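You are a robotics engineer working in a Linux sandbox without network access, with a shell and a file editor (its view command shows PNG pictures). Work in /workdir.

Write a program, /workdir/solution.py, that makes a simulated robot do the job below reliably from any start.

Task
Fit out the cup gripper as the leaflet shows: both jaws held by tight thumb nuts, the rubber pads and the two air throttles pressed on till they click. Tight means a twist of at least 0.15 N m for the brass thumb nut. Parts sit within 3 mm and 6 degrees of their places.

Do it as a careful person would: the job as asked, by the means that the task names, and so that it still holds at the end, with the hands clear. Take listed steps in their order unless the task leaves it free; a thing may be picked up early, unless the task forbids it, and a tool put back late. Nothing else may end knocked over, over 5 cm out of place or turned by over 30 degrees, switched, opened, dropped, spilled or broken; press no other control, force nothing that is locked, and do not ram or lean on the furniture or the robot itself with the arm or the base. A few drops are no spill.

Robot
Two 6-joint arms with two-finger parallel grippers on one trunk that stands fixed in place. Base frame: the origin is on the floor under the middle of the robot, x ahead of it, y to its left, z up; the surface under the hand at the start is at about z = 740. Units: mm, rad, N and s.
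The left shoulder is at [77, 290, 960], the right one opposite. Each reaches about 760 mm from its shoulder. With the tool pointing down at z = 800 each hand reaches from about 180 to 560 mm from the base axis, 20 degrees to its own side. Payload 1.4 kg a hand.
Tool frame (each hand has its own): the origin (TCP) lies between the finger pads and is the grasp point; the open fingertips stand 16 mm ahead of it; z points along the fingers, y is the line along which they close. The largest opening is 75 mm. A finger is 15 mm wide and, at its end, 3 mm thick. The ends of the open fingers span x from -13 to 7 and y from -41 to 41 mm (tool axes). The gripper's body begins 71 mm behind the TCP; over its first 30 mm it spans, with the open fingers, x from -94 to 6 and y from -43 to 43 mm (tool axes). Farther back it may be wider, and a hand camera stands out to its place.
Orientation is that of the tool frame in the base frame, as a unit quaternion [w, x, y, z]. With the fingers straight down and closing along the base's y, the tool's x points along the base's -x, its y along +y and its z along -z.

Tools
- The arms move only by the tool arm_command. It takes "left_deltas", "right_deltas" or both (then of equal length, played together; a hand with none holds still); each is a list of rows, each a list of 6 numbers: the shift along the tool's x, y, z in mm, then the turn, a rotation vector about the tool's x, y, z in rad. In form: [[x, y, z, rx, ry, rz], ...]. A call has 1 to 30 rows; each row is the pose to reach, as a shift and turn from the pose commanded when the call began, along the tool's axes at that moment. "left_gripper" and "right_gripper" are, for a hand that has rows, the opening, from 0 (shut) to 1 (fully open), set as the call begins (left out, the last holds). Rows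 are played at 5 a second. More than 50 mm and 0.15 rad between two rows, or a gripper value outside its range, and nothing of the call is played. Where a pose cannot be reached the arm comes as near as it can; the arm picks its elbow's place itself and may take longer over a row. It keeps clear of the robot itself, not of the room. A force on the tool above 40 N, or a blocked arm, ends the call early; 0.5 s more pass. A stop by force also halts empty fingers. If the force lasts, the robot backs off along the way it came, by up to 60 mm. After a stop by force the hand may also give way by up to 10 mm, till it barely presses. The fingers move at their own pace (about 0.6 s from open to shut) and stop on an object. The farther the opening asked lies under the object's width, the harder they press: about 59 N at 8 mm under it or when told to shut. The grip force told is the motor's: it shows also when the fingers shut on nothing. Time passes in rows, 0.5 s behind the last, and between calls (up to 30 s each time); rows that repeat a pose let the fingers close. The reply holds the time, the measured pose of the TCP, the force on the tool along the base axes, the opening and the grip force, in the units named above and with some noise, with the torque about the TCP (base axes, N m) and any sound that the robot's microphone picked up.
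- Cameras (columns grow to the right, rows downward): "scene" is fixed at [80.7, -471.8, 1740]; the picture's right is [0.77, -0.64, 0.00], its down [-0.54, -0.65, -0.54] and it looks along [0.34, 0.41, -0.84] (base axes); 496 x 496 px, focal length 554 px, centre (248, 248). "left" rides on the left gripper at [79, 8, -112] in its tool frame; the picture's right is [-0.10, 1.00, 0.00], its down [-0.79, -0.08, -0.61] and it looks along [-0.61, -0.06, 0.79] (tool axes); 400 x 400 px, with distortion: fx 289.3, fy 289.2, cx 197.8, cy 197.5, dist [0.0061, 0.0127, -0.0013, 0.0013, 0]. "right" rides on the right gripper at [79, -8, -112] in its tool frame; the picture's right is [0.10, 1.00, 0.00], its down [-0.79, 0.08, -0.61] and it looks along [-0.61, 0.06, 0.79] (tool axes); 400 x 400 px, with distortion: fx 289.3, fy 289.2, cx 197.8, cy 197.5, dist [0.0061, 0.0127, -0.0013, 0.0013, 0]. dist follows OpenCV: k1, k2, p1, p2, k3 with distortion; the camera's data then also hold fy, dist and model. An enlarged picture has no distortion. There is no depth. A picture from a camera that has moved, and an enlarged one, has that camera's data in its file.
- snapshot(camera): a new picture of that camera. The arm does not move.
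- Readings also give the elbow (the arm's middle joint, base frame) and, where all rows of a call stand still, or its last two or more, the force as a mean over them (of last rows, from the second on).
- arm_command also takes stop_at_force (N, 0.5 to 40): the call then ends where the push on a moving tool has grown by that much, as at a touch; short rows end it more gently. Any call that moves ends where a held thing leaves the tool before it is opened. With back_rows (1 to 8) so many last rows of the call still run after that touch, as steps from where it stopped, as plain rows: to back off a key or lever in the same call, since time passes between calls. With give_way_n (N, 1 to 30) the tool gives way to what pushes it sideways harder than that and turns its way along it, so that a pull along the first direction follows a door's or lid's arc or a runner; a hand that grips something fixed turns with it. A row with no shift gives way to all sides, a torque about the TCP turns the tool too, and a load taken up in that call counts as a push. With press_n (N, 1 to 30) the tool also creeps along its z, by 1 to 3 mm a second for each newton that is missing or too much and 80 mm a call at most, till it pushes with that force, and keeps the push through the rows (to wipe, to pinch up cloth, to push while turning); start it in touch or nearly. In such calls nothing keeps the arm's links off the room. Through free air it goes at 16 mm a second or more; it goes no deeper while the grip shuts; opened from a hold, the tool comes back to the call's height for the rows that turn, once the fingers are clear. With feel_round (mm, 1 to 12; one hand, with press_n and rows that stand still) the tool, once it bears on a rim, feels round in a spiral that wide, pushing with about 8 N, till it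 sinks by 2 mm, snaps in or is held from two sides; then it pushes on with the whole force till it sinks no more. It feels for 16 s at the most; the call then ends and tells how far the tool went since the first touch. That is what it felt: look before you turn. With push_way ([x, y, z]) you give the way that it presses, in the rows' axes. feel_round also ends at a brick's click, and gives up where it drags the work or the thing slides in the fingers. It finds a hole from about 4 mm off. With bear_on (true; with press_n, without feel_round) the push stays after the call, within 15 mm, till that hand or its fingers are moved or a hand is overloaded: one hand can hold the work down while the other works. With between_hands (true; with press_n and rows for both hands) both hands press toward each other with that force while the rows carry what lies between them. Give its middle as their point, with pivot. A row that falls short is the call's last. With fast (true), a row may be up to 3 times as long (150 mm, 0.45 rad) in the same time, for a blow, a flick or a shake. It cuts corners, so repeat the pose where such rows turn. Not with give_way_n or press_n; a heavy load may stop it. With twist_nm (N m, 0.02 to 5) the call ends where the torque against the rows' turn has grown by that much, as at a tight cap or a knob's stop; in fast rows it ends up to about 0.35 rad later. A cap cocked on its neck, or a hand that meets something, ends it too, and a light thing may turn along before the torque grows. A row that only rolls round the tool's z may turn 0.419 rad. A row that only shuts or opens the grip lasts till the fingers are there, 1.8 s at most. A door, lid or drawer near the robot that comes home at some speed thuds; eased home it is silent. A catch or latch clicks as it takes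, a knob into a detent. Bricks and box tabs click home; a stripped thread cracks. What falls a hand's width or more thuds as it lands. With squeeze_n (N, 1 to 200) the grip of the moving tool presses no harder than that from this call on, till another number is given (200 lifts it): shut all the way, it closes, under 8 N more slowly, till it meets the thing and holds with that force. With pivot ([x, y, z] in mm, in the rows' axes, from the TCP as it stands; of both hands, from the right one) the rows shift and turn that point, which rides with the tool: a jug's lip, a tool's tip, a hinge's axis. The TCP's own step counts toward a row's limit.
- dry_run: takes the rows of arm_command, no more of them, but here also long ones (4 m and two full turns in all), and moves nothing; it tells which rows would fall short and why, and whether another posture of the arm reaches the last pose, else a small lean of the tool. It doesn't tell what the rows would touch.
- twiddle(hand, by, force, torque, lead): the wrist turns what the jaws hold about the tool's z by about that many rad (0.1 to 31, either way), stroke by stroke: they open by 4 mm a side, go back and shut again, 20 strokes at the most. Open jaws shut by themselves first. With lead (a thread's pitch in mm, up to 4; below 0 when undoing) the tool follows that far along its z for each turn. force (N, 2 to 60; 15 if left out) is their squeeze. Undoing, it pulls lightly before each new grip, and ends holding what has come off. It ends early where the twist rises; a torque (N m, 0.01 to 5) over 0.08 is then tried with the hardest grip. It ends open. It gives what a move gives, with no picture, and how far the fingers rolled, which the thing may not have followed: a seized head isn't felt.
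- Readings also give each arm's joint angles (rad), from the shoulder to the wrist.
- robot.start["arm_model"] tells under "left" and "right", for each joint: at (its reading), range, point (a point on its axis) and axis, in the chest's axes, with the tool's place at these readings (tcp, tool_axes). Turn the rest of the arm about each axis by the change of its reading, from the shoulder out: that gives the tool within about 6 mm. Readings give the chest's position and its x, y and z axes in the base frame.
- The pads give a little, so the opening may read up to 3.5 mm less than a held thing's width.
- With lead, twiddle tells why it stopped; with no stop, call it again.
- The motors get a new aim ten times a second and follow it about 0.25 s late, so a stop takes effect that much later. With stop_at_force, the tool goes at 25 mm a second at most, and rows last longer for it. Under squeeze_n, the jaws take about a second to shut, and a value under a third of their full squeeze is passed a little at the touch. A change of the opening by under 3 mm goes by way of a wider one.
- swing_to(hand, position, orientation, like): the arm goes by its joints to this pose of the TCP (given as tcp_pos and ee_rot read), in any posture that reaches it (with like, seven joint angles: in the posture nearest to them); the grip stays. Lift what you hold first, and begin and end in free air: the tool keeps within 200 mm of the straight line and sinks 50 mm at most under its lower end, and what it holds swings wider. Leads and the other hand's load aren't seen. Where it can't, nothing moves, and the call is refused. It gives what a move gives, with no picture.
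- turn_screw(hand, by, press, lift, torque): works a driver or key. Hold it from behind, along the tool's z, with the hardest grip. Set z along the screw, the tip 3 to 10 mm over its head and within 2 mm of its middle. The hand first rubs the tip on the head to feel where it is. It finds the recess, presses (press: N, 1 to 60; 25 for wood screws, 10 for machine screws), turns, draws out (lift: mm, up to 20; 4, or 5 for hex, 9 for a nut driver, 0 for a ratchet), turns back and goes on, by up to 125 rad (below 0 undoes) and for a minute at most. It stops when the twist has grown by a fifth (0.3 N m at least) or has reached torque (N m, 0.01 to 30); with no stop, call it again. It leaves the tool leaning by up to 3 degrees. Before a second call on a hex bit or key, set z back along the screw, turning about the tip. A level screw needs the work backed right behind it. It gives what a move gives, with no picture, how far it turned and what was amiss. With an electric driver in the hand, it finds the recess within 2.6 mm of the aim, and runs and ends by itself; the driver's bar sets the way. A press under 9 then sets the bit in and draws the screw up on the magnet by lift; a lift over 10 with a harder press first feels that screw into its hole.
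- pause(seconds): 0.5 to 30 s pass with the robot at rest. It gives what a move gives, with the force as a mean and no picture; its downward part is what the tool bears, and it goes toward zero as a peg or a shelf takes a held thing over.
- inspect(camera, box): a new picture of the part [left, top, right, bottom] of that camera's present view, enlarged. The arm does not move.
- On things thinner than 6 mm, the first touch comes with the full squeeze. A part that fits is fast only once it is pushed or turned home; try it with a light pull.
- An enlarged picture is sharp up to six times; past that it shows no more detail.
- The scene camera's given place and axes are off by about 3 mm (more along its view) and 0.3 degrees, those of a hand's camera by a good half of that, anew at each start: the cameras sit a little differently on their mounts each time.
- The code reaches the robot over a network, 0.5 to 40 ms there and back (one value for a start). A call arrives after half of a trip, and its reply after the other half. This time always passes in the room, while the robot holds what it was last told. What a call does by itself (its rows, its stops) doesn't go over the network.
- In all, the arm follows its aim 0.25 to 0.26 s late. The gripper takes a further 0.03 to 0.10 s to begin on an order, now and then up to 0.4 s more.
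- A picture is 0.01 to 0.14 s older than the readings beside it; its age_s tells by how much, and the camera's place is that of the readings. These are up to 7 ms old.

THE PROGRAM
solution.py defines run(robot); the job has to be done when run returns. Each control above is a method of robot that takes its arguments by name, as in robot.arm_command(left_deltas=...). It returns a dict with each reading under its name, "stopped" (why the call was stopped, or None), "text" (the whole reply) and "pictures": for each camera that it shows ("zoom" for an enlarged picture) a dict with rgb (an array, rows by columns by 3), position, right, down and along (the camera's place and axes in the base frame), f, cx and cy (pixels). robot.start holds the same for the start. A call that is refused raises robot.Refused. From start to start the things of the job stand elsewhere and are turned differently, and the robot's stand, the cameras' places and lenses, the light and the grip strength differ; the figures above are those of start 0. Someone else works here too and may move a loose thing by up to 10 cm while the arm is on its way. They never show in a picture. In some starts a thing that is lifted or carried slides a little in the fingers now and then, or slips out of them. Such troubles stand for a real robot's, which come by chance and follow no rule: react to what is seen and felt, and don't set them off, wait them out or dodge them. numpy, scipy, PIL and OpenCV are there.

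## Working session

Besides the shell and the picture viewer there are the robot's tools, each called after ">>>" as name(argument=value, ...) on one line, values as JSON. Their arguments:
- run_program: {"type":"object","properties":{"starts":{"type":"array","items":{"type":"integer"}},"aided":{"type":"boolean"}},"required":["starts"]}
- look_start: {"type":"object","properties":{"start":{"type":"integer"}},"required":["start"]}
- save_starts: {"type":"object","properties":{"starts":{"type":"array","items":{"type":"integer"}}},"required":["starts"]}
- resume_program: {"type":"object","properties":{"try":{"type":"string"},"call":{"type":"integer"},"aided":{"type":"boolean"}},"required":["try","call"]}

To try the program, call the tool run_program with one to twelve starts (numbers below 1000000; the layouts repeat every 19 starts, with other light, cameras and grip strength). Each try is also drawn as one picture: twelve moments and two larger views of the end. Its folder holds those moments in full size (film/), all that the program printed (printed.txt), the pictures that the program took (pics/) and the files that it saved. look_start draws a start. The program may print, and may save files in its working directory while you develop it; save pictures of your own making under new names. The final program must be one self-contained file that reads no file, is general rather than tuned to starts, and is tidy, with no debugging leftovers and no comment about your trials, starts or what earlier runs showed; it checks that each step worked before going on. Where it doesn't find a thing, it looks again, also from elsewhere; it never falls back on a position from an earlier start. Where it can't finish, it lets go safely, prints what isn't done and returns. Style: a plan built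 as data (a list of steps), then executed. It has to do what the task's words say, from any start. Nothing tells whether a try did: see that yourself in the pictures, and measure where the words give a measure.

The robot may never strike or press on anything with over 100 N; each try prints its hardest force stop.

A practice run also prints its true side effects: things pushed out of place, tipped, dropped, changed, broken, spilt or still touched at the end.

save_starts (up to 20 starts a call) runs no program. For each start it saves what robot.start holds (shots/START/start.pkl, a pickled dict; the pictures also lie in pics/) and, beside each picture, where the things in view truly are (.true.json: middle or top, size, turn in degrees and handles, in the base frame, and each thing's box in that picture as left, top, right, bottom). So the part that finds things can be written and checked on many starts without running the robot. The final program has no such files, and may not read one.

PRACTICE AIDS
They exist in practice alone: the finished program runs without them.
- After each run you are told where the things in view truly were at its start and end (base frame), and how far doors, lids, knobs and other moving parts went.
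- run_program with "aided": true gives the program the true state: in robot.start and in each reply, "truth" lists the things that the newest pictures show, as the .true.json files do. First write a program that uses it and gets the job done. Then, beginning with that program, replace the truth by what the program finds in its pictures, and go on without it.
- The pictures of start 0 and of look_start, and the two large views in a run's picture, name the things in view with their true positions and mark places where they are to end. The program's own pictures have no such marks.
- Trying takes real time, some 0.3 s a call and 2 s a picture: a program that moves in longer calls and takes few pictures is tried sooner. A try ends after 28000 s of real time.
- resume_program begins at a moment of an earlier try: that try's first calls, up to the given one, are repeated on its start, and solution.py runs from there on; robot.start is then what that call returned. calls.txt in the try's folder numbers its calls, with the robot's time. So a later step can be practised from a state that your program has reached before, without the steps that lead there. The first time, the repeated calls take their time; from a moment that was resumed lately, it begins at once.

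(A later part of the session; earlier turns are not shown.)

```bash
cd /workdir && sed -n 1,520p solution.py
```

```text
"""Fits out the cup gripper: two jaws, two thumb nuts, four rubber pads, two air throttles.

Everything is found with the hand cameras, by matching the outlines of solid models to the
pictures. The fixture doubles as the target on which the arms' joint readings are corrected.
The job is the list PLAN at the end of this file; each step is checked before the next begins.
Poses are 4 x 4 matrices; units are mm, rad and N.
"""
import contextlib
import copy
import itertools
import re
from collections import namedtuple

import cv2
import numpy as np
from numpy.linalg import inv, norm
from scipy.ndimage import gaussian_filter1d
from scipy.optimize import least_squares
from scipy.spatial import ConvexHull
from scipy.spatial.transform import Rotation

TABLE = 740.0
X, Y, Z = range(3)
UP = np.array([0.0, 0.0, 1.0])


class Setback(Exception):
    """An action did not go as planned; the step may be tried again."""


class DeadEnd(Setback):
    """A setback that trying again is not likely to get round."""


# ---------------------------------------------------------------- poses

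def unit(v):
    return v / (norm(v, axis=-1, keepdims=True) + 1e-12)


def dot(a, b):
    return (a * b).sum(-1)


def shift(x=0.0, y=0.0, z=0.0):
    offset = np.stack(np.broadcast_arrays(x, y, z), -1)
    pose = np.tile(np.eye(4), offset.shape[:-1] + (1, 1))
    pose[..., :3, 3] = offset
    return pose


def turn(axis, angle):
    pose = np.tile(np.eye(4), np.shape(angle) + (1, 1))
    i, j = (axis + 1) % 3, (axis + 2) % 3
    pose[..., i, i] = pose[..., j, j] = np.cos(angle)
    pose[..., j, i], pose[..., i, j] = np.sin(angle), -np.sin(angle)
    return pose


def make_pose(position, rotation):
    pose = shift(*position)
    pose[:3, :3] = rotation.as_matrix()
    return pose


def from_row(row):
    """The pose of a shift and a rotation vector."""
    return make_pose(row[:3], Rotation.from_rotvec(row[3:]))


def to_row(pose):
    return np.concatenate([pose[..., :3, 3], Rotation.from_matrix(pose[..., :3, :3]).as_rotvec()], -1)


def apply(pose, points):
    return np.asarray(points, float) @ pose[:3, :3].T + pose[:3, 3]


def heading(pose):
    return np.arctan2(pose[1, 0], pose[0, 0])


def lean(pose):
    """The angle between a pose's z axis and the upright."""
    return np.arccos(np.clip(pose[2, 2], -1, 1))


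# ---------------------------------------------------------------- solids

def silhouette(points, tangent, face, other_face, bevel, eye):
    """Outline points of rounded edges, their outward normals, and which of them show as outline."""
    sight = unit(points - eye)
    normal = unit(np.cross(tangent, sight))
    normal *= np.sign(dot(normal, face + other_face))[:, None]
    return points + bevel * normal, normal, dot(face, sight) * dot(other_face, sight) < 0


class Prism:
    """A convex solid between two polygons. Without a colour it only hides and blocks.

    `marks` tells how many outline points the edges get: of the top, the sides and the foot.
    """

    def __init__(self, top, foot, colour=None, marks=(8, 4, 8), bevel=0.0):
        top, foot = np.array(top, float), np.array(foot, float)
        self.colour, self.bevel, self.corners = colour, bevel, np.vstack([top, foot])
        self.planes = np.unique(ConvexHull(self.corners).equations.round(6), axis=0)
        face = unit(np.cross(np.roll(top, -1, 0) - top, foot - top))
        face *= np.sign(dot(top - self.corners.mean(0), face))[:, None]
        before, up = np.roll(face, 1, 0), np.tile(UP, (len(top), 1))
        inward = -bevel * (face + before) / (1 + dot(face, before))[:, None]
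        top, foot = top + inward - bevel * up, foot + inward + bevel * up
        counts = np.concatenate([np.broadcast_to(m, len(top)) for m in marks])
        edge = np.repeat(np.arange(len(counts)), counts)
        along = np.concatenate([(np.arange(n) + 0.5) / max(n, 1) for n in counts])
        start = np.vstack([top, foot, foot])[edge]
        end = np.vstack([np.roll(top, -1, 0), top, np.roll(foot, -1, 0)])[edge]
        self.edges = (start + (end - start) * along[:, None], unit(end - start),
                      np.vstack([face] * 3)[edge], np.vstack([up, before, -up])[edge])

    def outline(self, eye):
        return silhouette(*self.edges, self.bevel, eye)

    def hides(self, eye, points, slack):
        rate = (points - eye) @ self.planes[:, :3].T + 1e-9
        cut = -(self.planes[:, :3] @ eye + self.planes[:, 3] + slack) / rate
        return np.where(rate < 0, cut, 0).max(1).clip(0) < np.where(rate > 0, cut, 1).min(1).clip(None, 1)

    def distance(self, points):
        return (points @ self.planes[:, :3].T + self.planes[:, 3]).max(1)


def slab(polygon, z0, z1, *args, **kwargs):
    return Prism([(*p, z1) for p in polygon], [(*p, z0) for p in polygon], *args, **kwargs)


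def box(x0, x1, y0, y1, *args, **kwargs):
    return slab([(x0, y0), (x1, y0), (x1, y1), (x0, y1)], *args, **kwargs)


class Drum:
    """An upright cylinder. `shows` names its outlines: top, sides, foot, or a whole
    circle that shows from above (ring) or from below (bore)."""

    def __init__(self, x, y, radius, z0, z1, colour=None, shows='top sides', marks=16, bevel=0.0):
        self.axis, self.radius, self.z0, self.z1 = np.array([x, y], float), radius, z0, z1
        self.colour, self.shows, self.bevel = colour, shows, bevel
        angle = (np.arange(marks) + 0.5) * 2 * np.pi / marks
        self.spokes = np.c_[np.cos(angle), np.sin(angle), np.zeros(marks)]
        self.corners = np.vstack([(x, y, z) + radius * self.spokes[::marks // 8] for z in (z0, z1)])

    def outline(self, eye):
        ring, tangent = (self.radius - self.bevel) * self.spokes, np.cross(UP, self.spokes)
        low, high = np.r_[self.axis, self.z0 + self.bevel], np.r_[self.axis, self.z1 - self.bevel]
        found = []
        if self.shows in ('ring', 'bore'):
            found.append(silhouette(high + ring, tangent, self.spokes, self.spokes, 0, eye)[:2]
                         + (np.full(len(ring), self.shows == 'ring' or unit(eye)[Z] < -0.15),))
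        if 'top' in self.shows:
            found.append(silhouette(high + ring, tangent, self.spokes, UP, self.bevel, eye))
        if 'foot' in self.shows:
            found.append(silhouette(low + ring, tangent, self.spokes, -UP, self.bevel, eye))
        if 'sides' in self.shows:
            dx, dy = eye[:2] - self.axis
            count = len(ring) // 4
            line = low + (high - low) * ((np.arange(count) + 0.5) / count)[:, None]
            for side in (1, -1):
                angle = np.arctan2(dy, dx) + side * np.arccos(min(1, self.radius / np.hypot(dx, dy)))
                normal = np.tile([np.cos(angle), np.sin(angle), 0], (count, 1))
                found.append((line + self.radius * normal, normal, np.full(count, np.hypot(dx, dy) > self.radius)))
        return [np.concatenate(column) for column in zip(*found)]

    def hides(self, eye, points, slack):
        if self.z1 - self.z0 <= 2 * slack:
            return np.zeros(len(points), bool)
        ray, start = points - eye + 1e-9, eye[:2] - self.axis
        a, b = dot(ray[:, :2], ray[:, :2]), ray[:, :2] @ start
        root = np.sqrt(np.maximum(b * b - a * (start @ start - (self.radius - slack) ** 2), 0))
        cuts = np.sort([(z - eye[2]) / ray[:, 2] for z in (self.z0 + slack, self.z1 - slack)], 0)
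        return np.maximum((-b - root) / a, cuts[0]).clip(0) < np.minimum((root - b) / a, cuts[1]).clip(None, 1)

    def distance(self, points):
        return np.maximum(norm(points[:, :2] - self.axis, axis=1) - self.radius,
                          np.maximum(points[:, 2] - self.z1, self.z0 - points[:, 2]))


class Thing:
    """Solids at a pose in the room."""

    def __init__(self, solids, pose, kind=None):
        self.solids, self.pose, self.kind = solids, pose, kind
        self.corners = np.vstack([solid.corners for solid in solids])
        self.middle = (self.corners.min(0) + self.corners.max(0)) / 2
        self.radius = norm(self.corners - self.middle, axis=1).max()

    @property
    def centre(self):
        return apply(self.pose, self.middle)

    @property
    def points(self):
        return apply(self.pose, self.corners)

    @property
    def height(self):
        return np.ptp(self.points[:, Z])

    def outline(self, eye):
        """Outline points that show against the rest of the thing, their normals and colours."""
        eye = apply(inv(self.pose), eye)
        found = []
        for index, solid in enumerate(self.solids):
            if solid.colour:
                points, normals, shows = solid.outline(eye)
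                found.append((points[shows], normals[shows], np.full(shows.sum(), index)))
        points, normals, owner = (np.concatenate(column) for column in zip(*found))
        colours = np.array([solid.colour or '' for solid in self.solids])[owner]
        beyond, free = 2 * (points + 0.8 * normals) - eye, np.ones(len(points), bool)
        for index, solid in enumerate(self.solids):
            alike = (colours == solid.colour) & (colours != 'any')
            free &= ~solid.hides(eye, np.where(alike[:, None], beyond, points), 0.6) | (owner == index)
        return apply(self.pose, points[free]), normals[free] @ self.pose[:3, :3].T, colours[free]

    def hides(self, eye, points, slack=0.0):
        hidden = norm(np.cross(unit(points - eye), self.centre - eye), axis=1) < self.radius - slack
        if hidden.any():
            back = inv(self.pose)
            eye, points = apply(back, eye), apply(back, points[hidden])
            hidden[hidden] = np.any([solid.hides(eye, points, slack) for solid in self.solids], 0)
        return hidden

    def distance(self, points, enough=40.0):
        """How far points (in an array of any shape) are from the thing, told up to `enough`."""
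        result = np.full(points.shape[:-1], enough)
        low, high = self.points.min(0) - enough, self.points.max(0) + enough
        near = ((points > low) & (points < high)).all(-1)
        if near.any():
            local = apply(inv(self.pose), points[near])
            result[near] = np.min([solid.distance(local) for solid in self.solids], 0).clip(None, enough)
        return result


# ---------------------------------------------------------------- the kit

# The fixture's frame: the middle of its plate, on the table, x toward the air ports.
SLIDER_Y, SLIDER_TOP, BODY_TOP = 33.0, 65.9, 58.1
STUD_X, STUD_TOP = 25.7, 87.1
PORT_X, PORT_SEAT, PORT_TOP = 77.7, 62.0, 72.7
# A jaw's frame: the foot of its stud hole, x toward its root.
JAW_HEIGHT, PIN_TOP = 13.8, 30.4
PINS = ((-63.85, 9.7), (-115.1, 6.3))
ARC_X, ARC_Y = -86.85, -33.0


def fixture_solids():
    solids = [box(-106.9, 106.9, -84.7, 84.7, 0, 7.75, 'blue', (20, 0, 20), 1.0),
              box(-80.1, -64.5, -61.7, 61.7, 7.75, SLIDER_TOP, 'any', (12, 4, 0), 1.0),
              box(-2.45, 95.7, -60.1, 60.1, 7.75, BODY_TOP, 'any', (15, 4, 0), 3.0),
              box(-2.55, -2.45, -34.5, 34.5, 36.1, 51.7, 'dark', (12, 4, 12))]
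    for y, colour in ((SLIDER_Y, 'blue'), (-SLIDER_Y, 'red')):
        solids += [box(0.7, 39.5, y - 14.8, y + 14.8, BODY_TOP, SLIDER_TOP, 'dark', bevel=0.6),
                   Drum(STUD_X, y, 2.87, SLIDER_TOP, STUD_TOP, 'any', bevel=1.2),
                   Drum(STUD_X - 17.1, y, 2.7, SLIDER_TOP, 72.8, 'any', 'sides', 8, 1.2),
                   Drum(PORT_X, y, 14.8, BODY_TOP + 0.1, BODY_TOP + 0.1, colour, 'ring', 32),
                   Drum(PORT_X, y, 8.0, BODY_TOP, PORT_SEAT),
                   Drum(PORT_X, y, 3.74, PORT_SEAT, PORT_TOP, 'any', bevel=1.0)]
    return solids


def jaw_solids(side):
    """A jaw whose arc bulges toward +y (side 1) or -y (side -1)."""
    def piece(polygon, rim, upright):
        return slab(np.multiply(polygon, (1, side)), 0, JAW_HEIGHT, 'dark', (rim, upright, rim), 0.3)

    def arc(radius, angle):
        return ARC_X + radius * np.sin(angle), ARC_Y + radius * np.cos(angle)

    solids = [piece([(-24, -11.9), (12, -11.9), (12, 11.9), (-24, 11.9), (-24, -5.75)],
                    (10, 8, 10, 0, 2), (4, 4, 4, 0, 0)),
              piece([(-50, -5.75), (-24, -5.75), (-24, 11.9), (-52, 11.9)], (8, 0, 8, 0), 0)]
    angles = np.linspace(-0.902, 0.902, 13)
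    for a, b in zip(angles, angles[1:]):
        tip = 4 * (a == angles[0])
        solids.append(piece([arc(40.4, a), arc(40.4, b), arc(56.55, b), arc(56.55, a)],
                            (2, 0, 2, tip), (tip, 0, 0, tip)))
    solids += [Drum(x, side * y, 4.05, JAW_HEIGHT, PIN_TOP, 'any', bevel=2.25) for x, y in PINS]
    return solids + [Drum(x, 0, radius, z, z, 'any', shows) for x, radius in ((0, 3.45), (-17.1, 3.0))
                     for z, shows in ((JAW_HEIGHT, 'ring'), (0, 'bore'))]


def throttle_solids(colour):
    return [Drum(0, 0, 8.8, 0, 11, colour, 'sides foot', 48),
            Drum(0, 0, 8.8, 10, 19.15, colour, 'top sides', 40, 0.4),
            Drum(0, 0, 7.0, 19.15, 26.05, 'any', bevel=0.8),
            Drum(0, 0, 2.5, 26.05, 29.8),
            Drum(0, 0, 5.0, 29.8, 35.1, 'any', marks=24, bevel=0.8)]


NUT_SOLIDS = [Drum(0, 0, 8.0, 0, 3.36, 'brass', 'foot', 48),
              Drum(0, 0, 10.93, 4.5, 13, 'brass', 'sides', 72),
              Drum(0, 0, 10.6, 3.36, 4.5, 'brass', 'foot', 48),
              Drum(0, 0, 10.6, 13, 14, 'any', 'ring', 56),
              Drum(0, 0, 3.3, 14, 14, 'any', 'ring', 24),
              Drum(0, 0, 8.0, 0, 0, 'any', 'bore', 32),
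              Drum(0, 0, 3.9, 0, 0, 'any', 'bore', 24)]
PAD_SOLIDS = [Drum(0, 0, 9.81, 0, 14, 'orange', 'sides foot', 48, 0.4),
              Drum(0, 0, 9.81, 10, 25.5, 'orange', 'top sides', 48, 2.4),
              Drum(0, 0, 4.35, 0.55, 0.55, 'any', 'bore', 40)]

# A part is gripped across `width` at `grip_x`, with the fingertips `grip_z` above its foot.
# Its foot meets its pin at `entry` above its seat, and a light push takes it below `rest`.
Kind = namedtuple('Kind', 'name colour solids round width grip_x grip_z entry rest')
LEFT_JAW = Kind('left jaw', 'dark', jaw_solids(1), False, 23.8, -11, 3.5, STUD_TOP - SLIDER_TOP, 1.8)
RIGHT_JAW = LEFT_JAW._replace(name='right jaw', solids=jaw_solids(-1))
NUT = Kind('thumb nut', 'brass', NUT_SOLIDS, True, 21.4, 0, 3.5, STUD_TOP - SLIDER_TOP - JAW_HEIGHT, 7.6)
PAD = Kind('rubber pad', 'orange', PAD_SOLIDS, True, 19.8, 0, 7.0, PIN_TOP - JAW_HEIGHT, 5.0)
BLUE_THROTTLE = Kind('blue throttle', 'blue', throttle_solids('blue'), True, 17.6, 0, 9.5, PORT_TOP - PORT_SEAT, 5.0)
RED_THROTTLE = BLUE_THROTTLE._replace(name='red throttle', colour='red', solids=throttle_solids('red'))
KINDS = (LEFT_JAW, RIGHT_JAW, NUT, PAD, BLUE_THROTTLE, RED_THROTTLE)


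def handles(kind):
    """Wherever the fingers can close on a part: a frame whose y lies across it, and the width there."""
    flat = turn(X, np.pi / 2)
    if kind.round:
        height = max(solid.z1 for solid in kind.solids)
        across = shift(z=kind.grip_z + 5) @ turn(Z, np.arange(0, 2 * np.pi, np.pi / 18))
        along = shift(z=height / 2) @ turn(X, [0, np.pi]) @ flat
        return [(frame, kind.width) for frame in across] + [(frame, height) for frame in along]
    side = 1 if kind is LEFT_JAW else -1
    bars = [(shift(kind.grip_x), kind.width), (shift(-37, 3.1 * side), 17.6)]
    bars += [(shift(ARC_X, ARC_Y * side) @ turn(Z, -angle * side) @ shift(y=48.5 * side), 16.1)
             for angle in (-0.06, -0.7, -0.4, 0.3, 0.6)]
    bars = [(frame @ shift(z=JAW_HEIGHT / 2), width) for frame, width in bars]
    bars += [(frame @ flat, JAW_HEIGHT) for frame, _ in bars[:3]]
    return [(frame @ turn(Z, flip), width) for frame, width in bars for flip in (0, np.pi)]


# Sections of a finger in the tool frame: z, x of its back, y of its inner and outer faces.
FINGER = np.array([(13.2, -6.0, -0.2, 2.5), (0.2, -18.1, 0.1, 4.8), (-13.8, -30.6, 0.85, 7.3),
                   (-32.8, -47.3, 1.9, 15.1), (-53, -95, 2.0, 24), (-71, -95, 2.0, 24)])
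FINGER_FRONT = 6.6


def hand_solids(opening):
    solids = [box(-94, 9, -62, 62, -100, -64)]
    for side in (1, -1):
        sections = [[(x, side * (opening / 2 + y), z) for x, y in
                     ((back, inner), (FINGER_FRONT, inner), (FINGER_FRONT, outer), (back, outer))]
                    for z, back, inner, outer in FINGER]
        solids += [Prism(sections[i], sections[i + 1], 'dark' if i < 3 else None, (4 * (i == 0), 10, 0))
                   for i in range(len(FINGER) - 1)]
    return solids


def hand_points(opening):
    """Points on the fingers, the gripper's body, the camera and its rod."""
    points = list(itertools.product((-94, -44, 7), (-45, -15, 15, 45), (-70,)))
    cube = list(itertools.product((-12, 0, 12), (-20, -7, 7, 20), (-12, 12)))
    points += [*apply(shift(87, 0, -123) @ turn(Y, -0.66), cube), *((x, 0, -118) for x in (30, 45, 60))]
    for z in np.linspace(-53, 13, 9):
        back, outer = (np.interp(z, FINGER[::-1, 0], FINGER[::-1, column]) for column in (1, 3))
        across = [side * (opening / 2 + y) for side in (1, -1) for y in (0, outer)]
        points += itertools.product(np.linspace(back, FINGER_FRONT, 3), across, (z,))
    return np.array(points)


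# ---------------------------------------------------------------- seeing

class View:
    """A picture and the pose of the camera that took it."""

    def __init__(self, picture, pose):
        self.image = cv2.GaussianBlur(np.asarray(picture['rgb'], np.float32), (0, 0), 0.7)
        self.size, self.focal = len(self.image), picture['f']
        self.middle = np.array([picture['cx'], picture['cy']]) - 0.5
        self.place(pose)

    def place(self, pose):
        self.axes, self.eye = pose[:3, :3], pose[:3, 3]

    def local(self, points):
        return (points - self.eye) @ self.axes

    def pixels(self, points):
        local = self.local(points)
        return self.middle + self.focal * local[..., :2] / np.maximum(local[..., 2:], 1)

    def rays(self, pixels):
        return unit(np.insert((pixels - self.middle) / self.focal, 2, 1, axis=-1) @ self.axes.T)

    def on_level(self, pixels, z):
        """Where the rays through pixels meet the height z."""
        rays = self.rays(pixels)
        return self.eye + rays * (z - self.eye[2]) / np.minimum(rays[..., 2:], -1e-3)

    def shows(self, points, screens, border=3):
        pixels = self.pixels(points)
        shown = ((pixels > border) & (pixels < self.size - 1 - border)).all(1) & (self.local(points)[:, 2] > 20)
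        for screen in screens:
            shown[shown] = ~screen.hides(self.eye, points[shown], 0.3)
        return shown

    def sample(self, pixels):
        pixels = pixels.astype(np.float32)
        return cv2.remap(self.image, pixels[..., 0], pixels[..., 1], cv2.INTER_LINEAR,
                         borderMode=cv2.BORDER_REPLICATE)

    def cover(self, things, colours=None):
        """A mask of the pixels in which the things show, or their solids of some colours."""
        mask = np.zeros((self.size, self.size), np.uint8)
        for thing in things:
            for solid in thing.solids:
                if colours is None or solid.colour in colours:
                    corners = self.pixels(apply(thing.pose, solid.corners)).clip(-2e4, 2e4)
                    cv2.fillConvexPoly(mask, cv2.convexHull(corners.round().astype(np.int32)), 1)
        return mask

    def covered(self, patch, parts, margin=10):
        """Which pixels of a patch lie on one of the parts of its colour, or within a margin round it."""
        gaps = cv2.distanceTransform(1 - self.cover(parts, [patch.colour]), cv2.DIST_L2, 3)
        return gaps[patch.pixels[:, Y], patch.pixels[:, X]] < margin * self.focal / (self.eye[Z] - TABLE)

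    def window(self, image, point, reach, size):
        """A view of `reach` round a point, cut from an image that goes with this view."""
        scale = size / 2 / reach * self.local(point)[Z] / self.focal
        offset = size / 2 - scale * self.pixels(point)
        window = copy.copy(self)
        window.size, window.focal, window.middle = size, scale * self.focal, scale * self.middle + offset
        window.image = cv2.warpAffine(image, np.c_[scale * np.eye(2), offset], (size, size))
        return window

    def patches(self, screens, anywhere=()):
        """Yields the patches that stand out from the table; those of some colours also on the screens."""
        def free(colours):
            return cv2.dilate(self.cover(screens, colours), np.ones((9, 9))) == 0

        level, beside = np.log(self.image + 12), free(None)
        table = level[beside & on_bench(self.on_level(np.mgrid[:self.size, :self.size].T, TABLE))]
        if not len(table):
            return
        red, green, blue = np.moveaxis(level - np.median(table, 0), -1, 0)
        warm, yellow = red - green, green - blue
        grey = (np.abs(warm) < 0.25) & (np.abs(yellow) < 0.25)
        masks = [('orange', (warm > 0.5) & (yellow > 0.25)), ('red', (warm > 0.4) & (yellow < 0.25)),
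                 ('brass', (warm < 0.5) & (yellow > 0.35) & (yellow > 1.6 * warm)),
                 ('blue', yellow + warm < -0.55), ('dark', grey & (green < -0.9))]
        if 'dark' in anywhere:              # a fallen jaw may catch the light
            masks.append(('dark', grey & (green < np.where(beside, -0.4, -0.6))))
        for colour, mask in masks:
            scope = free((colour, None)) if colour in anywhere else beside
            mask = cv2.morphologyEx((mask & scope).astype(np.uint8), cv2.MORPH_OPEN, np.ones((2, 2)))
            labels = mask * cv2.connectedComponents(cv2.dilate(mask, np.ones((5, 5))))[1]
            for label in np.flatnonzero(np.bincount(labels.ravel())[1:] > 12) + 1:
                yield Patch(colour, np.argwhere(labels == label)[:, ::-1], scope)


Patch = namedtuple('Patch', 'colour pixels scope')      # the scope is the mask in which it was sought


def on_bench(points):
    """Whether points lie over the part of the table that the arms can work on."""
    return (points[..., X] > 190) & (np.hypot(points[..., X] - 60, np.abs(points[..., Y]) - 300) < 790)


def tint(rgb, colour):
    """A measure that is higher on things of that colour than beside them."""
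    red, green, blue = np.moveaxis(rgb, -1, 0)
    total = red + green + blue + 30
    if colour == 'dark':
        return -np.log(total) / 1.2
    if colour == 'blue':
        return np.interp((blue - red) / total, (-0.08, 0, 0.25), (-0.15, 0, 1))
    if colour == 'brass':
        return np.clip(((green - blue) / total - 0.07) / 0.12, 0, 1)
    return np.clip(((red - green) / total - 0.1) / 0.2, 0, 1)


def find_edges(view, things, screens, reach):
    """Seeks the picture's edge within `reach` pixels of each outline point of the things.

    Returns the points, their normals in the picture, the edges' places along them, and weights.
    """
    found = []
    for thing in things:
        outline = thing.outline(view.eye)
        shown = view.shows(outline[0], [other for other in (*things, *screens) if other is not thing])
        found.append([column[shown] for column in outline])
    points, normals, colours = (np.concatenate(column) for column in zip(*found))
    pixels, normals = view.pixels(points), unit((normals @ view.axes)[:, :2])
    if not len(points):
        return points, normals, np.zeros(0), np.zeros(0)
    steps = np.arange(-int(reach) - 3, int(reach) + 3.1, 0.5)
    lines = pixels[:, None] + steps[:, None] * normals[:, None]
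    aside = (normals[:, ::-1] * (1, -1))[:, None]
    profile = sum(view.sample(lines + k * aside) for k in (-1, 0, 1)) / 3
    slope, steps = norm(profile[:, 6:-2] - profile[:, 2:-6], axis=2), steps[4:-4]
    weight = np.minimum(slope / 40, 1)
    for colour in set(colours) - {'any'}:
        rows = colours == colour
        level, dark = tint(profile[rows], colour), tint(profile[rows], 'dark')
        shaded = np.clip(2 - profile[rows][:, :-8].sum(2) / 35, 0, 1)      # deep shade has no colour to tell
        drop = np.maximum(level[:, :-8] - level[:, 8:], shaded * (dark[:, :-8] - dark[:, 8:]))
        weight[rows] = np.clip(drop / 0.4, 0, 1) * np.minimum(slope[rows] / 15, 1)
    score, rows = weight * np.sqrt(slope), np.arange(len(points))
    score[:, 1:-1] *= (slope[:, 1:-1] >= slope[:, :-2]) & (slope[:, 1:-1] > slope[:, 2:])
    # Edges are preferred near the one slide of the whole outline that most of them agree on.
    slides = np.mgrid[-1:1:21j, -1:1:21j].reshape(2, -1)
    slides = slides[:, norm(slides, axis=0) <= 1]
    columns = np.searchsorted(steps, reach * normals @ slides - 0.25).clip(0, len(steps) - 1)
    votes = gaussian_filter1d(score, 1 + reach / 4)[rows[:, None], columns].sum(0)
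    agreed = reach * normals @ slides[:, np.argmax(votes * (1 - 0.25 * dot(slides.T, slides.T)))]
    best = (score * np.exp(-((steps - agreed[:, None]) / max(2, reach / 2)) ** 2))[:, 1:-1].argmax(1) + 1
    a, b, c = (slope[rows, best + k] for k in (-1, 0, 1))
    offset = steps[best] + 0.5 * np.clip(0.5 * (a - c) / np.minimum(a - 2 * b + c, -1e-6), -1, 1)
    return points, normals, dot(pixels, normals) + offset, weight[rows, best] * (score[rows, best] > 0)


Match = namedtuple('Match', 'motion quality count surprise')
```

>>> run_program(starts=[190,191,192,193,194,195,196,197,198,199,200,201])

```text
start 190: the program ran to its end; ended at 986 s after 620 calls; force stops 0; side effects: none; picture: runs/038_start190/film.png
truly, at the start (base frame, mm): left gripper jaw middle [423.0, -113.0, 755.0], turned -101.0 degrees; right gripper jaw middle [410.0, 144.0, 755.0], turned 75.0 degrees; brass thumb nut middle [451.0, -280.0, 747.0], turned 2.0 degrees; brass thumb nut middle [475.0, -397.0, 747.0], turned 121.0 degrees; rubber grip pad middle [374.0, 396.0, 752.0], turned -85.0 degrees; rubber grip pad middle [436.0, 208.0, 752.0], turned -123.0 degrees; rubber grip pad middle [483.0, 233.0, 752.0], turned -88.0 degrees; blue air throttle middle [556.0, -444.0, 757.0], turned -81.0 degrees
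truly, at the end (base frame, mm): left gripper jaw middle [528.0, 59.0, 821.0], turned -90.0 degrees; right gripper jaw middle [528.0, -19.0, 821.0], turned -90.0 degrees; brass thumb nut middle [588.0, 53.0, 827.0], turned 70.0 degrees; brass thumb nut middle [588.0, -13.0, 827.0], turned -171.0 degrees; rubber grip pad middle [473.0, 59.0, 833.0], turned -115.0 degrees; rubber grip pad middle [473.0, -19.0, 833.0], turned -133.0 degrees; rubber grip pad middle [524.0, -23.0, 833.0], turned -127.0 degrees; rubber grip pad middle [524.0, 62.0, 833.0], turned 85.0 degrees; blue air throttle middle [640.0, 53.0, 820.0], turned -2.0 degrees; red air throttle middle [640.0, -13.0, 820.0], turned 7.0 degrees
The cup gripper is fitted out.

start 191: the program ran to its end; ended at 913 s after 571 calls; force stops 0; side effects: none; picture: runs/038_start191/film.png
truly, at the start (base frame, mm): left gripper jaw middle [367.0, -23.0, 755.0], turned -131.0 degrees; right gripper jaw middle [350.0, 128.0, 755.0], turned -175.0 degrees; brass thumb nut middle [557.0, -77.0, 747.0], turned 163.0 degrees; brass thumb nut middle [464.0, -162.0, 747.0], turned 153.0 degrees; rubber grip pad middle [482.0, 351.0, 752.0], turned 4.0 degrees; rubber grip pad middle [555.0, 205.0, 752.0], turned -83.0 degrees; rubber grip pad middle [507.0, 287.0, 752.0], turned -52.0 degrees; rubber grip pad middle [601.0, 230.0, 752.0], turned 147.0 degrees; blue air throttle middle [493.0, -254.0, 757.0], turned 172.0 degrees; red air throttle middle [692.0, -177.0, 757.0], turned 103.0 degrees
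truly, at the end (base frame, mm): left gripper jaw middle [528.0, 109.0, 821.0], turned -90.0 degrees; right gripper jaw middle [529.0, 32.0, 821.0], turned -90.0 degrees; brass thumb nut middle [588.0, 103.0, 827.0], turned -162.0 degrees; brass thumb nut middle [588.0, 37.0, 827.0], turned -175.0 degrees; rubber grip pad middle [473.0, 109.0, 833.0], turned 6.0 degrees; rubber grip pad middle [524.0, 28.0, 833.0], turned -110.0 degrees; rubber grip pad middle [524.0, 113.0, 833.0], turned -59.0 degrees; rubber grip pad middle [474.0, 31.0, 833.0], turned 131.0 degrees; blue air throttle middle [640.0, 103.0, 820.0], turned -134.0 degrees; red air throttle middle [640.0, 37.0, 820.0], turned 126.0 degrees
The cup gripper is fitted out.

start 192: the program ran to its end; ended at 995 s after 617 calls; force stops 0; side effects: none; picture: runs/038_start192/film.png
truly, at the start (base frame, mm): left gripper jaw middle [374.0, -43.0, 755.0], turned 54.0 degrees; right gripper jaw middle [412.0, 218.0, 755.0], turned -42.0 degrees; brass thumb nut middle [528.0, -119.0, 747.0], turned -177.0 degrees; brass thumb nut middle [387.0, -245.0, 747.0], turned 110.0 degrees; rubber grip pad middle [429.0, 316.0, 752.0], turned -95.0 degrees; rubber grip pad middle [497.0, 346.0, 752.0], turned -66.0 degrees; rubber grip pad middle [486.0, 529.0, 752.0], turned -44.0 degrees; rubber grip pad middle [619.0, 301.0, 752.0], turned 54.0 degrees; blue air throttle middle [429.0, -195.0, 757.0], turned -174.0 degrees; red air throttle middle [399.0, -150.0, 757.0], turned -116.0 degrees
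truly, at the end (base frame, mm): left gripper jaw middle [529.0, 109.0, 821.0], turned -90.0 degrees; right gripper jaw middle [528.0, 32.0, 821.0], turned -90.0 degrees; brass thumb nut middle [588.0, 103.0, 827.0], turned -137.0 degrees; brass thumb nut middle [588.0, 37.0, 827.0], turned 144.0 degrees; rubber grip pad middle [524.0, 113.0, 833.0], turned -123.0 degrees; rubber grip pad middle [473.0, 31.0, 833.0], turned -80.0 degrees; rubber grip pad middle [474.0, 110.0, 833.0], turned -74.0 degrees; rubber grip pad middle [524.0, 28.0, 833.0], turned 20.0 degrees; blue air throttle middle [640.0, 103.0, 820.0], turned -143.0 degrees; red air throttle middle [640.0, 37.0, 820.0], turned -60.0 degrees
Setback: the place of the thumb nut is out of reach with this grip
The cup gripper is fitted out.

start 193: the program ran to its end; ended at 1036 s after 604 calls; force stops 0; side effects: none; picture: runs/038_start193/film.png
truly, at the start (base frame, mm): left gripper jaw middle [513.0, -176.0, 755.0], turned 85.0 degrees; right gripper jaw middle [619.0, 181.0, 755.0], turned 117.0 degrees; brass thumb nut middle [533.0, -298.0, 747.0], turned 63.0 degrees; brass thumb nut middle [449.0, -249.0, 747.0], turned 172.0 degrees; rubber grip pad middle [375.0, 396.0, 752.0], turned 160.0 degrees; rubber grip pad middle [430.0, 326.0, 752.0], turned 67.0 degrees; rubber grip pad middle [566.0, 367.0, 752.0], turned 28.0 degrees; rubber grip pad middle [690.0, 311.0, 752.0], turned 67.0 degrees; blue air throttle middle [485.0, -374.0, 757.0], turned 99.0 degrees; red air throttle middle [765.0, -229.0, 757.0], turned 17.0 degrees
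truly, at the end (base frame, mm): left gripper jaw middle [579.0, 59.0, 821.0], turned -90.0 degrees; right gripper jaw middle [579.0, -19.0, 821.0], turned -89.0 degrees; brass thumb nut middle [638.0, -13.0, 827.0], turned 88.0 degrees; brass thumb nut middle [638.0, 53.0, 827.0], turned -147.0 degrees; rubber grip pad middle [524.0, 60.0, 833.0], turned 133.0 degrees; rubber grip pad middle [574.0, 63.0, 833.0], turned 33.0 degrees; rubber grip pad middle [524.0, -20.0, 833.0], turned -6.0 degrees; rubber grip pad middle [574.0, -23.0, 833.0], turned 24.0 degrees; blue air throttle middle [690.0, 53.0, 820.0], turned 150.0 degrees; red air throttle middle [690.0, -13.0, 820.0], turned 35.0 degrees
The cup gripper is fitted out.

start 194: the program ran to its end; ended at 870 s after 535 calls; force stops 0; side effects: none; picture: runs/038_start194/film.png
truly, at the start (base frame, mm): left gripper jaw middle [326.0, 41.0, 755.0], turned 153.0 degrees; right gripper jaw middle [477.0, 247.0, 755.0], turned 111.0 degrees; brass thumb nut middle [422.0, -74.0, 747.0], turned 12.0 degrees; brass thumb nut middle [295.0, -110.0, 747.0], turned 124.0 degrees; rubber grip pad middle [373.0, 371.0, 752.0], turned -171.0 degrees; rubber grip pad middle [533.0, 397.0, 752.0], turned -88.0 degrees; rubber grip pad middle [504.0, 351.0, 752.0], turned -139.0 degrees; rubber grip pad middle [578.0, 339.0, 752.0], turned -73.0 degrees; blue air throttle middle [667.0, -293.0, 757.0], turned 162.0 degrees; red air throttle middle [557.0, -170.0, 757.0], turned 117.0 degrees
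truly, at the end (base frame, mm): left gripper jaw middle [528.0, 159.0, 821.0], turned -90.0 degrees; right gripper jaw middle [529.0, 81.0, 821.0], turned -90.0 degrees; brass thumb nut middle [588.0, 153.0, 827.0], turned 65.0 degrees; brass thumb nut middle [588.0, 87.0, 827.0], turned -163.0 degrees; rubber grip pad middle [473.0, 159.0, 833.0], turned -175.0 degrees; rubber grip pad middle [524.0, 163.0, 833.0], turned -111.0 degrees; rubber grip pad middle [473.0, 81.0, 833.0], turned -140.0 degrees; rubber grip pad middle [524.0, 78.0, 833.0], turned -89.0 degrees; blue air throttle middle [640.0, 153.0, 820.0], turned -121.0 degrees; red air throttle middle [640.0, 87.0, 820.0], turned 173.0 degrees
The cup gripper is fitted out.

start 195: the program ran to its end; ended at 940 s after 591 calls; force stops 0; side effects: none; picture: runs/038_start195/film.png
truly, at the start (base frame, mm): left gripper jaw middle [429.0, -68.0, 755.0], turned -160.0 degrees; right gripper jaw middle [343.0, 197.0, 755.0], turned 28.0 degrees; brass thumb nut middle [439.0, -204.0, 747.0], turned -23.0 degrees; brass thumb nut middle [440.0, -312.0, 747.0], turned -23.0 degrees; rubber grip pad middle [481.0, 288.0, 752.0], turned -14.0 degrees; rubber grip pad middle [433.0, 209.0, 752.0], turned 39.0 degrees; rubber grip pad middle [602.0, 286.0, 752.0], turned 4.0 degrees; rubber grip pad middle [525.0, 270.0, 752.0], turned -128.0 degrees; blue air throttle middle [506.0, -280.0, 757.0], turned -76.0 degrees; red air throttle middle [556.0, -167.0, 757.0], turned 122.0 degrees
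truly, at the end (base frame, mm): left gripper jaw middle [529.0, 59.0, 821.0], turned -90.0 degrees; right gripper jaw middle [528.0, -19.0, 821.0], turned -90.0 degrees; brass thumb nut middle [588.0, 53.0, 827.0], turned 32.0 degrees; brass thumb nut middle [588.0, -13.0, 827.0], turned 59.0 degrees; rubber grip pad middle [474.0, 60.0, 833.0], turned -27.0 degrees; rubber grip pad middle [524.0, -23.0, 833.0], turned 30.0 degrees; rubber grip pad middle [524.0, 63.0, 833.0], turned -21.0 degrees; rubber grip pad middle [473.0, -19.0, 833.0], turned -138.0 degrees; blue air throttle middle [640.0, 53.0, 820.0], turned -17.0 degrees; red air throttle middle [640.0, -13.0, 820.0], turned 141.0 degrees
The cup gripper is fitted out.

start 196: the program ran to its end; ended at 991 s after 624 calls; force stops 0; side effects: none; picture: runs/038_start196/film.png
truly, at the start (base frame, mm): left gripper jaw middle [393.0, -169.0, 755.0], turned -177.0 degrees; right gripper jaw middle [575.0, 172.0, 755.0], turned -153.0 degrees; brass thumb nut middle [534.0, -200.0, 747.0], turned -85.0 degrees; brass thumb nut middle [493.0, -324.0, 747.0], turned -125.0 degrees; rubber grip pad middle [477.0, 240.0, 752.0], turned -131.0 degrees; rubber grip pad middle [504.0, 330.0, 752.0], turned 22.0 degrees; rubber grip pad middle [453.0, 314.0, 752.0], turned -119.0 degrees; rubber grip pad middle [576.0, 272.0, 752.0], turned 97.0 degrees; blue air throttle middle [682.0, -360.0, 757.0], turned -76.0 degrees; red air throttle middle [687.0, -194.0, 757.0], turned -144.0 degrees
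truly, at the end (base frame, mm): left gripper jaw middle [528.0, 59.0, 821.0], turned -90.0 degrees; right gripper jaw middle [528.0, -18.0, 821.0], turned -90.0 degrees; brass thumb nut middle [588.0, 53.0, 827.0], turned -24.0 degrees; brass thumb nut middle [588.0, -13.0, 827.0], turned -115.0 degrees; rubber grip pad middle [524.0, -22.0, 833.0], turned -146.0 degrees; rubber grip pad middle [473.0, 59.0, 833.0], turned 2.0 degrees; rubber grip pad middle [524.0, 63.0, 833.0], turned -153.0 degrees; rubber grip pad middle [473.0, -18.0, 833.0], turned 73.0 degrees; blue air throttle middle [640.0, 53.0, 820.0], turned -39.0 degrees; red air throttle middle [640.0, -13.0, 820.0], turned -125.0 degrees
The cup gripper is fitted out.

start 197: the program ran to its end; ended at 986 s after 618 calls; force stops 0; side effects: none; picture: runs/038_start197/film.png
truly, at the start (base frame, mm): left gripper jaw middle [379.0, -99.0, 755.0], turned 125.0 degrees; right gripper jaw middle [412.0, 112.0, 755.0], turned 35.0 degrees; brass thumb nut middle [450.0, -263.0, 747.0], turned 46.0 degrees; brass thumb nut middle [509.0, -217.0, 747.0], turned -19.0 degrees; rubber grip pad middle [469.0, 343.0, 752.0], turned 88.0 degrees; rubber grip pad middle [462.0, 294.0, 752.0], turned 74.0 degrees; rubber grip pad middle [668.0, 257.0, 752.0], turned 10.0 degrees; rubber grip pad middle [537.0, 201.0, 752.0], turned 62.0 degrees; blue air throttle middle [713.0, -301.0, 757.0], turned -40.0 degrees; red air throttle middle [551.0, -186.0, 757.0], turned -128.0 degrees
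truly, at the end (base frame, mm): left gripper jaw middle [528.0, 9.0, 821.0], turned -90.0 degrees; right gripper jaw middle [529.0, -69.0, 821.0], turned -90.0 degrees; brass thumb nut middle [588.0, -63.0, 827.0], turned 48.0 degrees; brass thumb nut middle [588.0, 3.0, 827.0], turned -13.0 degrees; rubber grip pad middle [473.0, 9.0, 833.0], turned 64.0 degrees; rubber grip pad middle [524.0, 13.0, 833.0], turned 52.0 degrees; rubber grip pad middle [474.0, -69.0, 833.0], turned -22.0 degrees; rubber grip pad middle [524.0, -72.0, 833.0], turned 30.0 degrees; blue air throttle middle [640.0, 3.0, 820.0], turned -9.0 degrees; red air throttle middle [640.0, -63.0, 820.0], turned -115.0 degrees
The cup gripper is fitted out.

start 198: the program ran to its end; ended at 965 s after 605 calls; force stops 0; side effects: none; picture: runs/038_start198/film.png
truly, at the start (base frame, mm): left gripper jaw middle [397.0, -128.0, 755.0], turned -62.0 degrees; right gripper jaw middle [567.0, 137.0, 755.0], turned -83.0 degrees; brass thumb nut middle [483.0, -226.0, 747.0], turned -29.0 degrees; brass thumb nut middle [528.0, -287.0, 747.0], turned -61.0 degrees; rubber grip pad middle [488.0, 297.0, 752.0], turned 77.0 degrees; rubber grip pad middle [438.0, 143.0, 752.0], turned -150.0 degrees; rubber grip pad middle [657.0, 322.0, 752.0], turned -72.0 degrees; rubber grip pad middle [436.0, 258.0, 752.0], turned 17.0 degrees; blue air throttle middle [617.0, -195.0, 757.0], turned 33.0 degrees; red air throttle middle [574.0, -322.0, 757.0], turned 90.0 degrees
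truly, at the end (base frame, mm): left gripper jaw middle [528.0, 59.0, 821.0], turned -90.0 degrees; right gripper jaw middle [529.0, -19.0, 821.0], turned -90.0 degrees; brass thumb nut middle [588.0, 53.0, 827.0], turned 7.0 degrees; brass thumb nut middle [588.0, -13.0, 827.0], turned -31.0 degrees; rubber grip pad middle [524.0, 62.0, 833.0], turned 47.0 degrees; rubber grip pad middle [524.0, -22.0, 833.0], turned -134.0 degrees; rubber grip pad middle [473.0, 59.0, 833.0], turned -91.0 degrees; rubber grip pad middle [474.0, -19.0, 833.0], turned -1.0 degrees; blue air throttle middle [640.0, 53.0, 820.0], turned 88.0 degrees; red air throttle middle [640.0, -13.0, 820.0], turned 126.0 degrees
The cup gripper is fitted out.

start 199: the program ran to its end; ended at 999 s after 607 calls; force stops 0; side effects: none; picture: runs/038_start199/film.png
truly, at the start (base frame, mm): left gripper jaw middle [376.0, -93.0, 755.0], turned 167.0 degrees; right gripper jaw middle [495.0, 145.0, 755.0], turned 19.0 degrees; brass thumb nut middle [505.0, -126.0, 747.0], turned 154.0 degrees; brass thumb nut middle [501.0, -258.0, 747.0], turned 130.0 degrees; rubber grip pad middle [553.0, 325.0, 752.0], turned 124.0 degrees; rubber grip pad middle [413.0, 75.0, 752.0], turned -65.0 degrees; rubber grip pad middle [438.0, 248.0, 752.0], turned 120.0 degrees; rubber grip pad middle [701.0, 175.0, 752.0], turned -76.0 degrees; blue air throttle middle [424.0, -308.0, 757.0], turned -124.0 degrees; red air throttle middle [626.0, -211.0, 757.0], turned -173.0 degrees
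truly, at the end (base frame, mm): left gripper jaw middle [529.0, 9.0, 821.0], turned -90.0 degrees; right gripper jaw middle [528.0, -69.0, 821.0], turned -90.0 degrees; brass thumb nut middle [588.0, 3.0, 827.0], turned 89.0 degrees; brass thumb nut middle [588.0, -63.0, 827.0], turned 169.0 degrees; rubber grip pad middle [474.0, 9.0, 833.0], turned 105.0 degrees; rubber grip pad middle [524.0, -72.0, 833.0], turned -81.0 degrees; rubber grip pad middle [524.0, 13.0, 833.0], turned 103.0 degrees; rubber grip pad middle [473.0, -69.0, 833.0], turned -107.0 degrees; blue air throttle middle [640.0, 3.0, 820.0], turned -61.0 degrees; red air throttle middle [640.0, -63.0, 820.0], turned -154.0 degrees
The cup gripper is fitted out.

start 200: the program ran to its end; ended at 967 s after 597 calls; force stops 0; side effects: none; picture: runs/038_start200/film.png
truly, at the start (base frame, mm): left gripper jaw middle [527.0, -132.0, 755.0], turned 82.0 degrees; right gripper jaw middle [300.0, 117.0, 755.0], turned 6.0 degrees; brass thumb nut middle [321.0, -297.0, 747.0], turned 175.0 degrees; brass thumb nut middle [486.0, -409.0, 747.0], turned -75.0 degrees; rubber grip pad middle [292.0, 316.0, 752.0], turned -140.0 degrees; rubber grip pad middle [491.0, 294.0, 752.0], turned -26.0 degrees; rubber grip pad middle [658.0, 381.0, 752.0], turned -105.0 degrees; rubber grip pad middle [448.0, 242.0, 752.0], turned -101.0 degrees; blue air throttle middle [744.0, -271.0, 757.0], turned -57.0 degrees; red air throttle middle [454.0, -266.0, 757.0], turned -125.0 degrees
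truly, at the end (base frame, mm): left gripper jaw middle [529.0, 59.0, 821.0], turned -90.0 degrees; right gripper jaw middle [528.0, -19.0, 821.0], turned -90.0 degrees; brass thumb nut middle [588.0, 53.0, 827.0], turned -118.0 degrees; brass thumb nut middle [588.0, -13.0, 827.0], turned -33.0 degrees; rubber grip pad middle [474.0, 59.0, 833.0], turned 119.0 degrees; rubber grip pad middle [473.0, -19.0, 833.0], turned -50.0 degrees; rubber grip pad middle [524.0, 63.0, 833.0], turned -139.0 degrees; rubber grip pad middle [524.0, -22.0, 833.0], turned -116.0 degrees; blue air throttle middle [640.0, 53.0, 820.0], turned -16.0 degrees; red air throttle middle [640.0, -13.0, 820.0], turned -129.0 degrees
The cup gripper is fitted out.

start 201: the program ran to its end; ended at 845 s after 508 calls; force stops 0; side effects: none; picture: runs/038_start201/film.png
truly, at the start (base frame, mm): left gripper jaw middle [388.0, -186.0, 755.0], turned -100.0 degrees; right gripper jaw middle [338.0, 22.0, 755.0], turned 58.0 degrees; brass thumb nut middle [335.0, -281.0, 747.0], turned 2.0 degrees; brass thumb nut middle [406.0, -295.0, 747.0], turned 146.0 degrees; rubber grip pad middle [411.0, 308.0, 752.0], turned -9.0 degrees; rubber grip pad middle [473.0, 263.0, 752.0], turned 125.0 degrees; rubber grip pad middle [516.0, 350.0, 752.0], turned 140.0 degrees; rubber grip pad middle [483.0, 183.0, 752.0], turned 173.0 degrees; blue air throttle middle [543.0, -363.0, 757.0], turned 174.0 degrees; red air throttle middle [647.0, -253.0, 757.0], turned -123.0 degrees
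truly, at the end (base frame, mm): left gripper jaw middle [529.0, 9.0, 821.0], turned -90.0 degrees; right gripper jaw middle [529.0, -69.0, 821.0], turned -90.0 degrees; brass thumb nut middle [588.0, -63.0, 827.0], turned -36.0 degrees; brass thumb nut middle [588.0, 3.0, 827.0], turned 125.0 degrees; rubber grip pad middle [524.0, 13.0, 833.0], turned -33.0 degrees; rubber grip pad middle [474.0, -70.0, 833.0], turned 96.0 degrees; rubber grip pad middle [474.0, 9.0, 833.0], turned 115.0 degrees; rubber grip pad middle [524.0, -73.0, 833.0], turned 150.0 degrees; red air throttle middle [640.0, -63.0, 820.0], turned -99.0 degrees
The cup gripper is fitted out.
```

```bash
cd /workdir && cp solution.py dev/solution_run38.py && cp -r src dev/src_run38 && cat dev/last.py && python3 dev/last.py 038
```

```text
# last.py run starts... : the last whole hand-camera view of each try
import sys,glob,re
from PIL import Image,ImageDraw
run=int(sys.argv[1]); S=sys.argv[2:] or sorted((d.split('start')[1] for d in glob.glob(f'/workdir/runs/{run:03d}_*')),key=int)
n=min(4,len(S)); W=400; im=Image.new('RGB',(W*n,W*((len(S)+n-1)//n)))
for i,s in enumerate(S):
    f=sorted(glob.glob(f'/workdir/runs/{run:03d}_start{s}/pics/*zoom*.png'),key=lambda p:int(re.search(r'pics/(\d+)',p)[1]))
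    a=Image.open(f[-2]).convert('RGB').rotate(180).resize((W,W),Image.LANCZOS).point(lambda v:int(255*(v/255)**.75)); ImageDraw.Draw(a).text((5,5),s,fill=(0,255,0)); im.paste(a,((i%n)*W,(i//n)*W))
im.save('/tmp/a.png')
```

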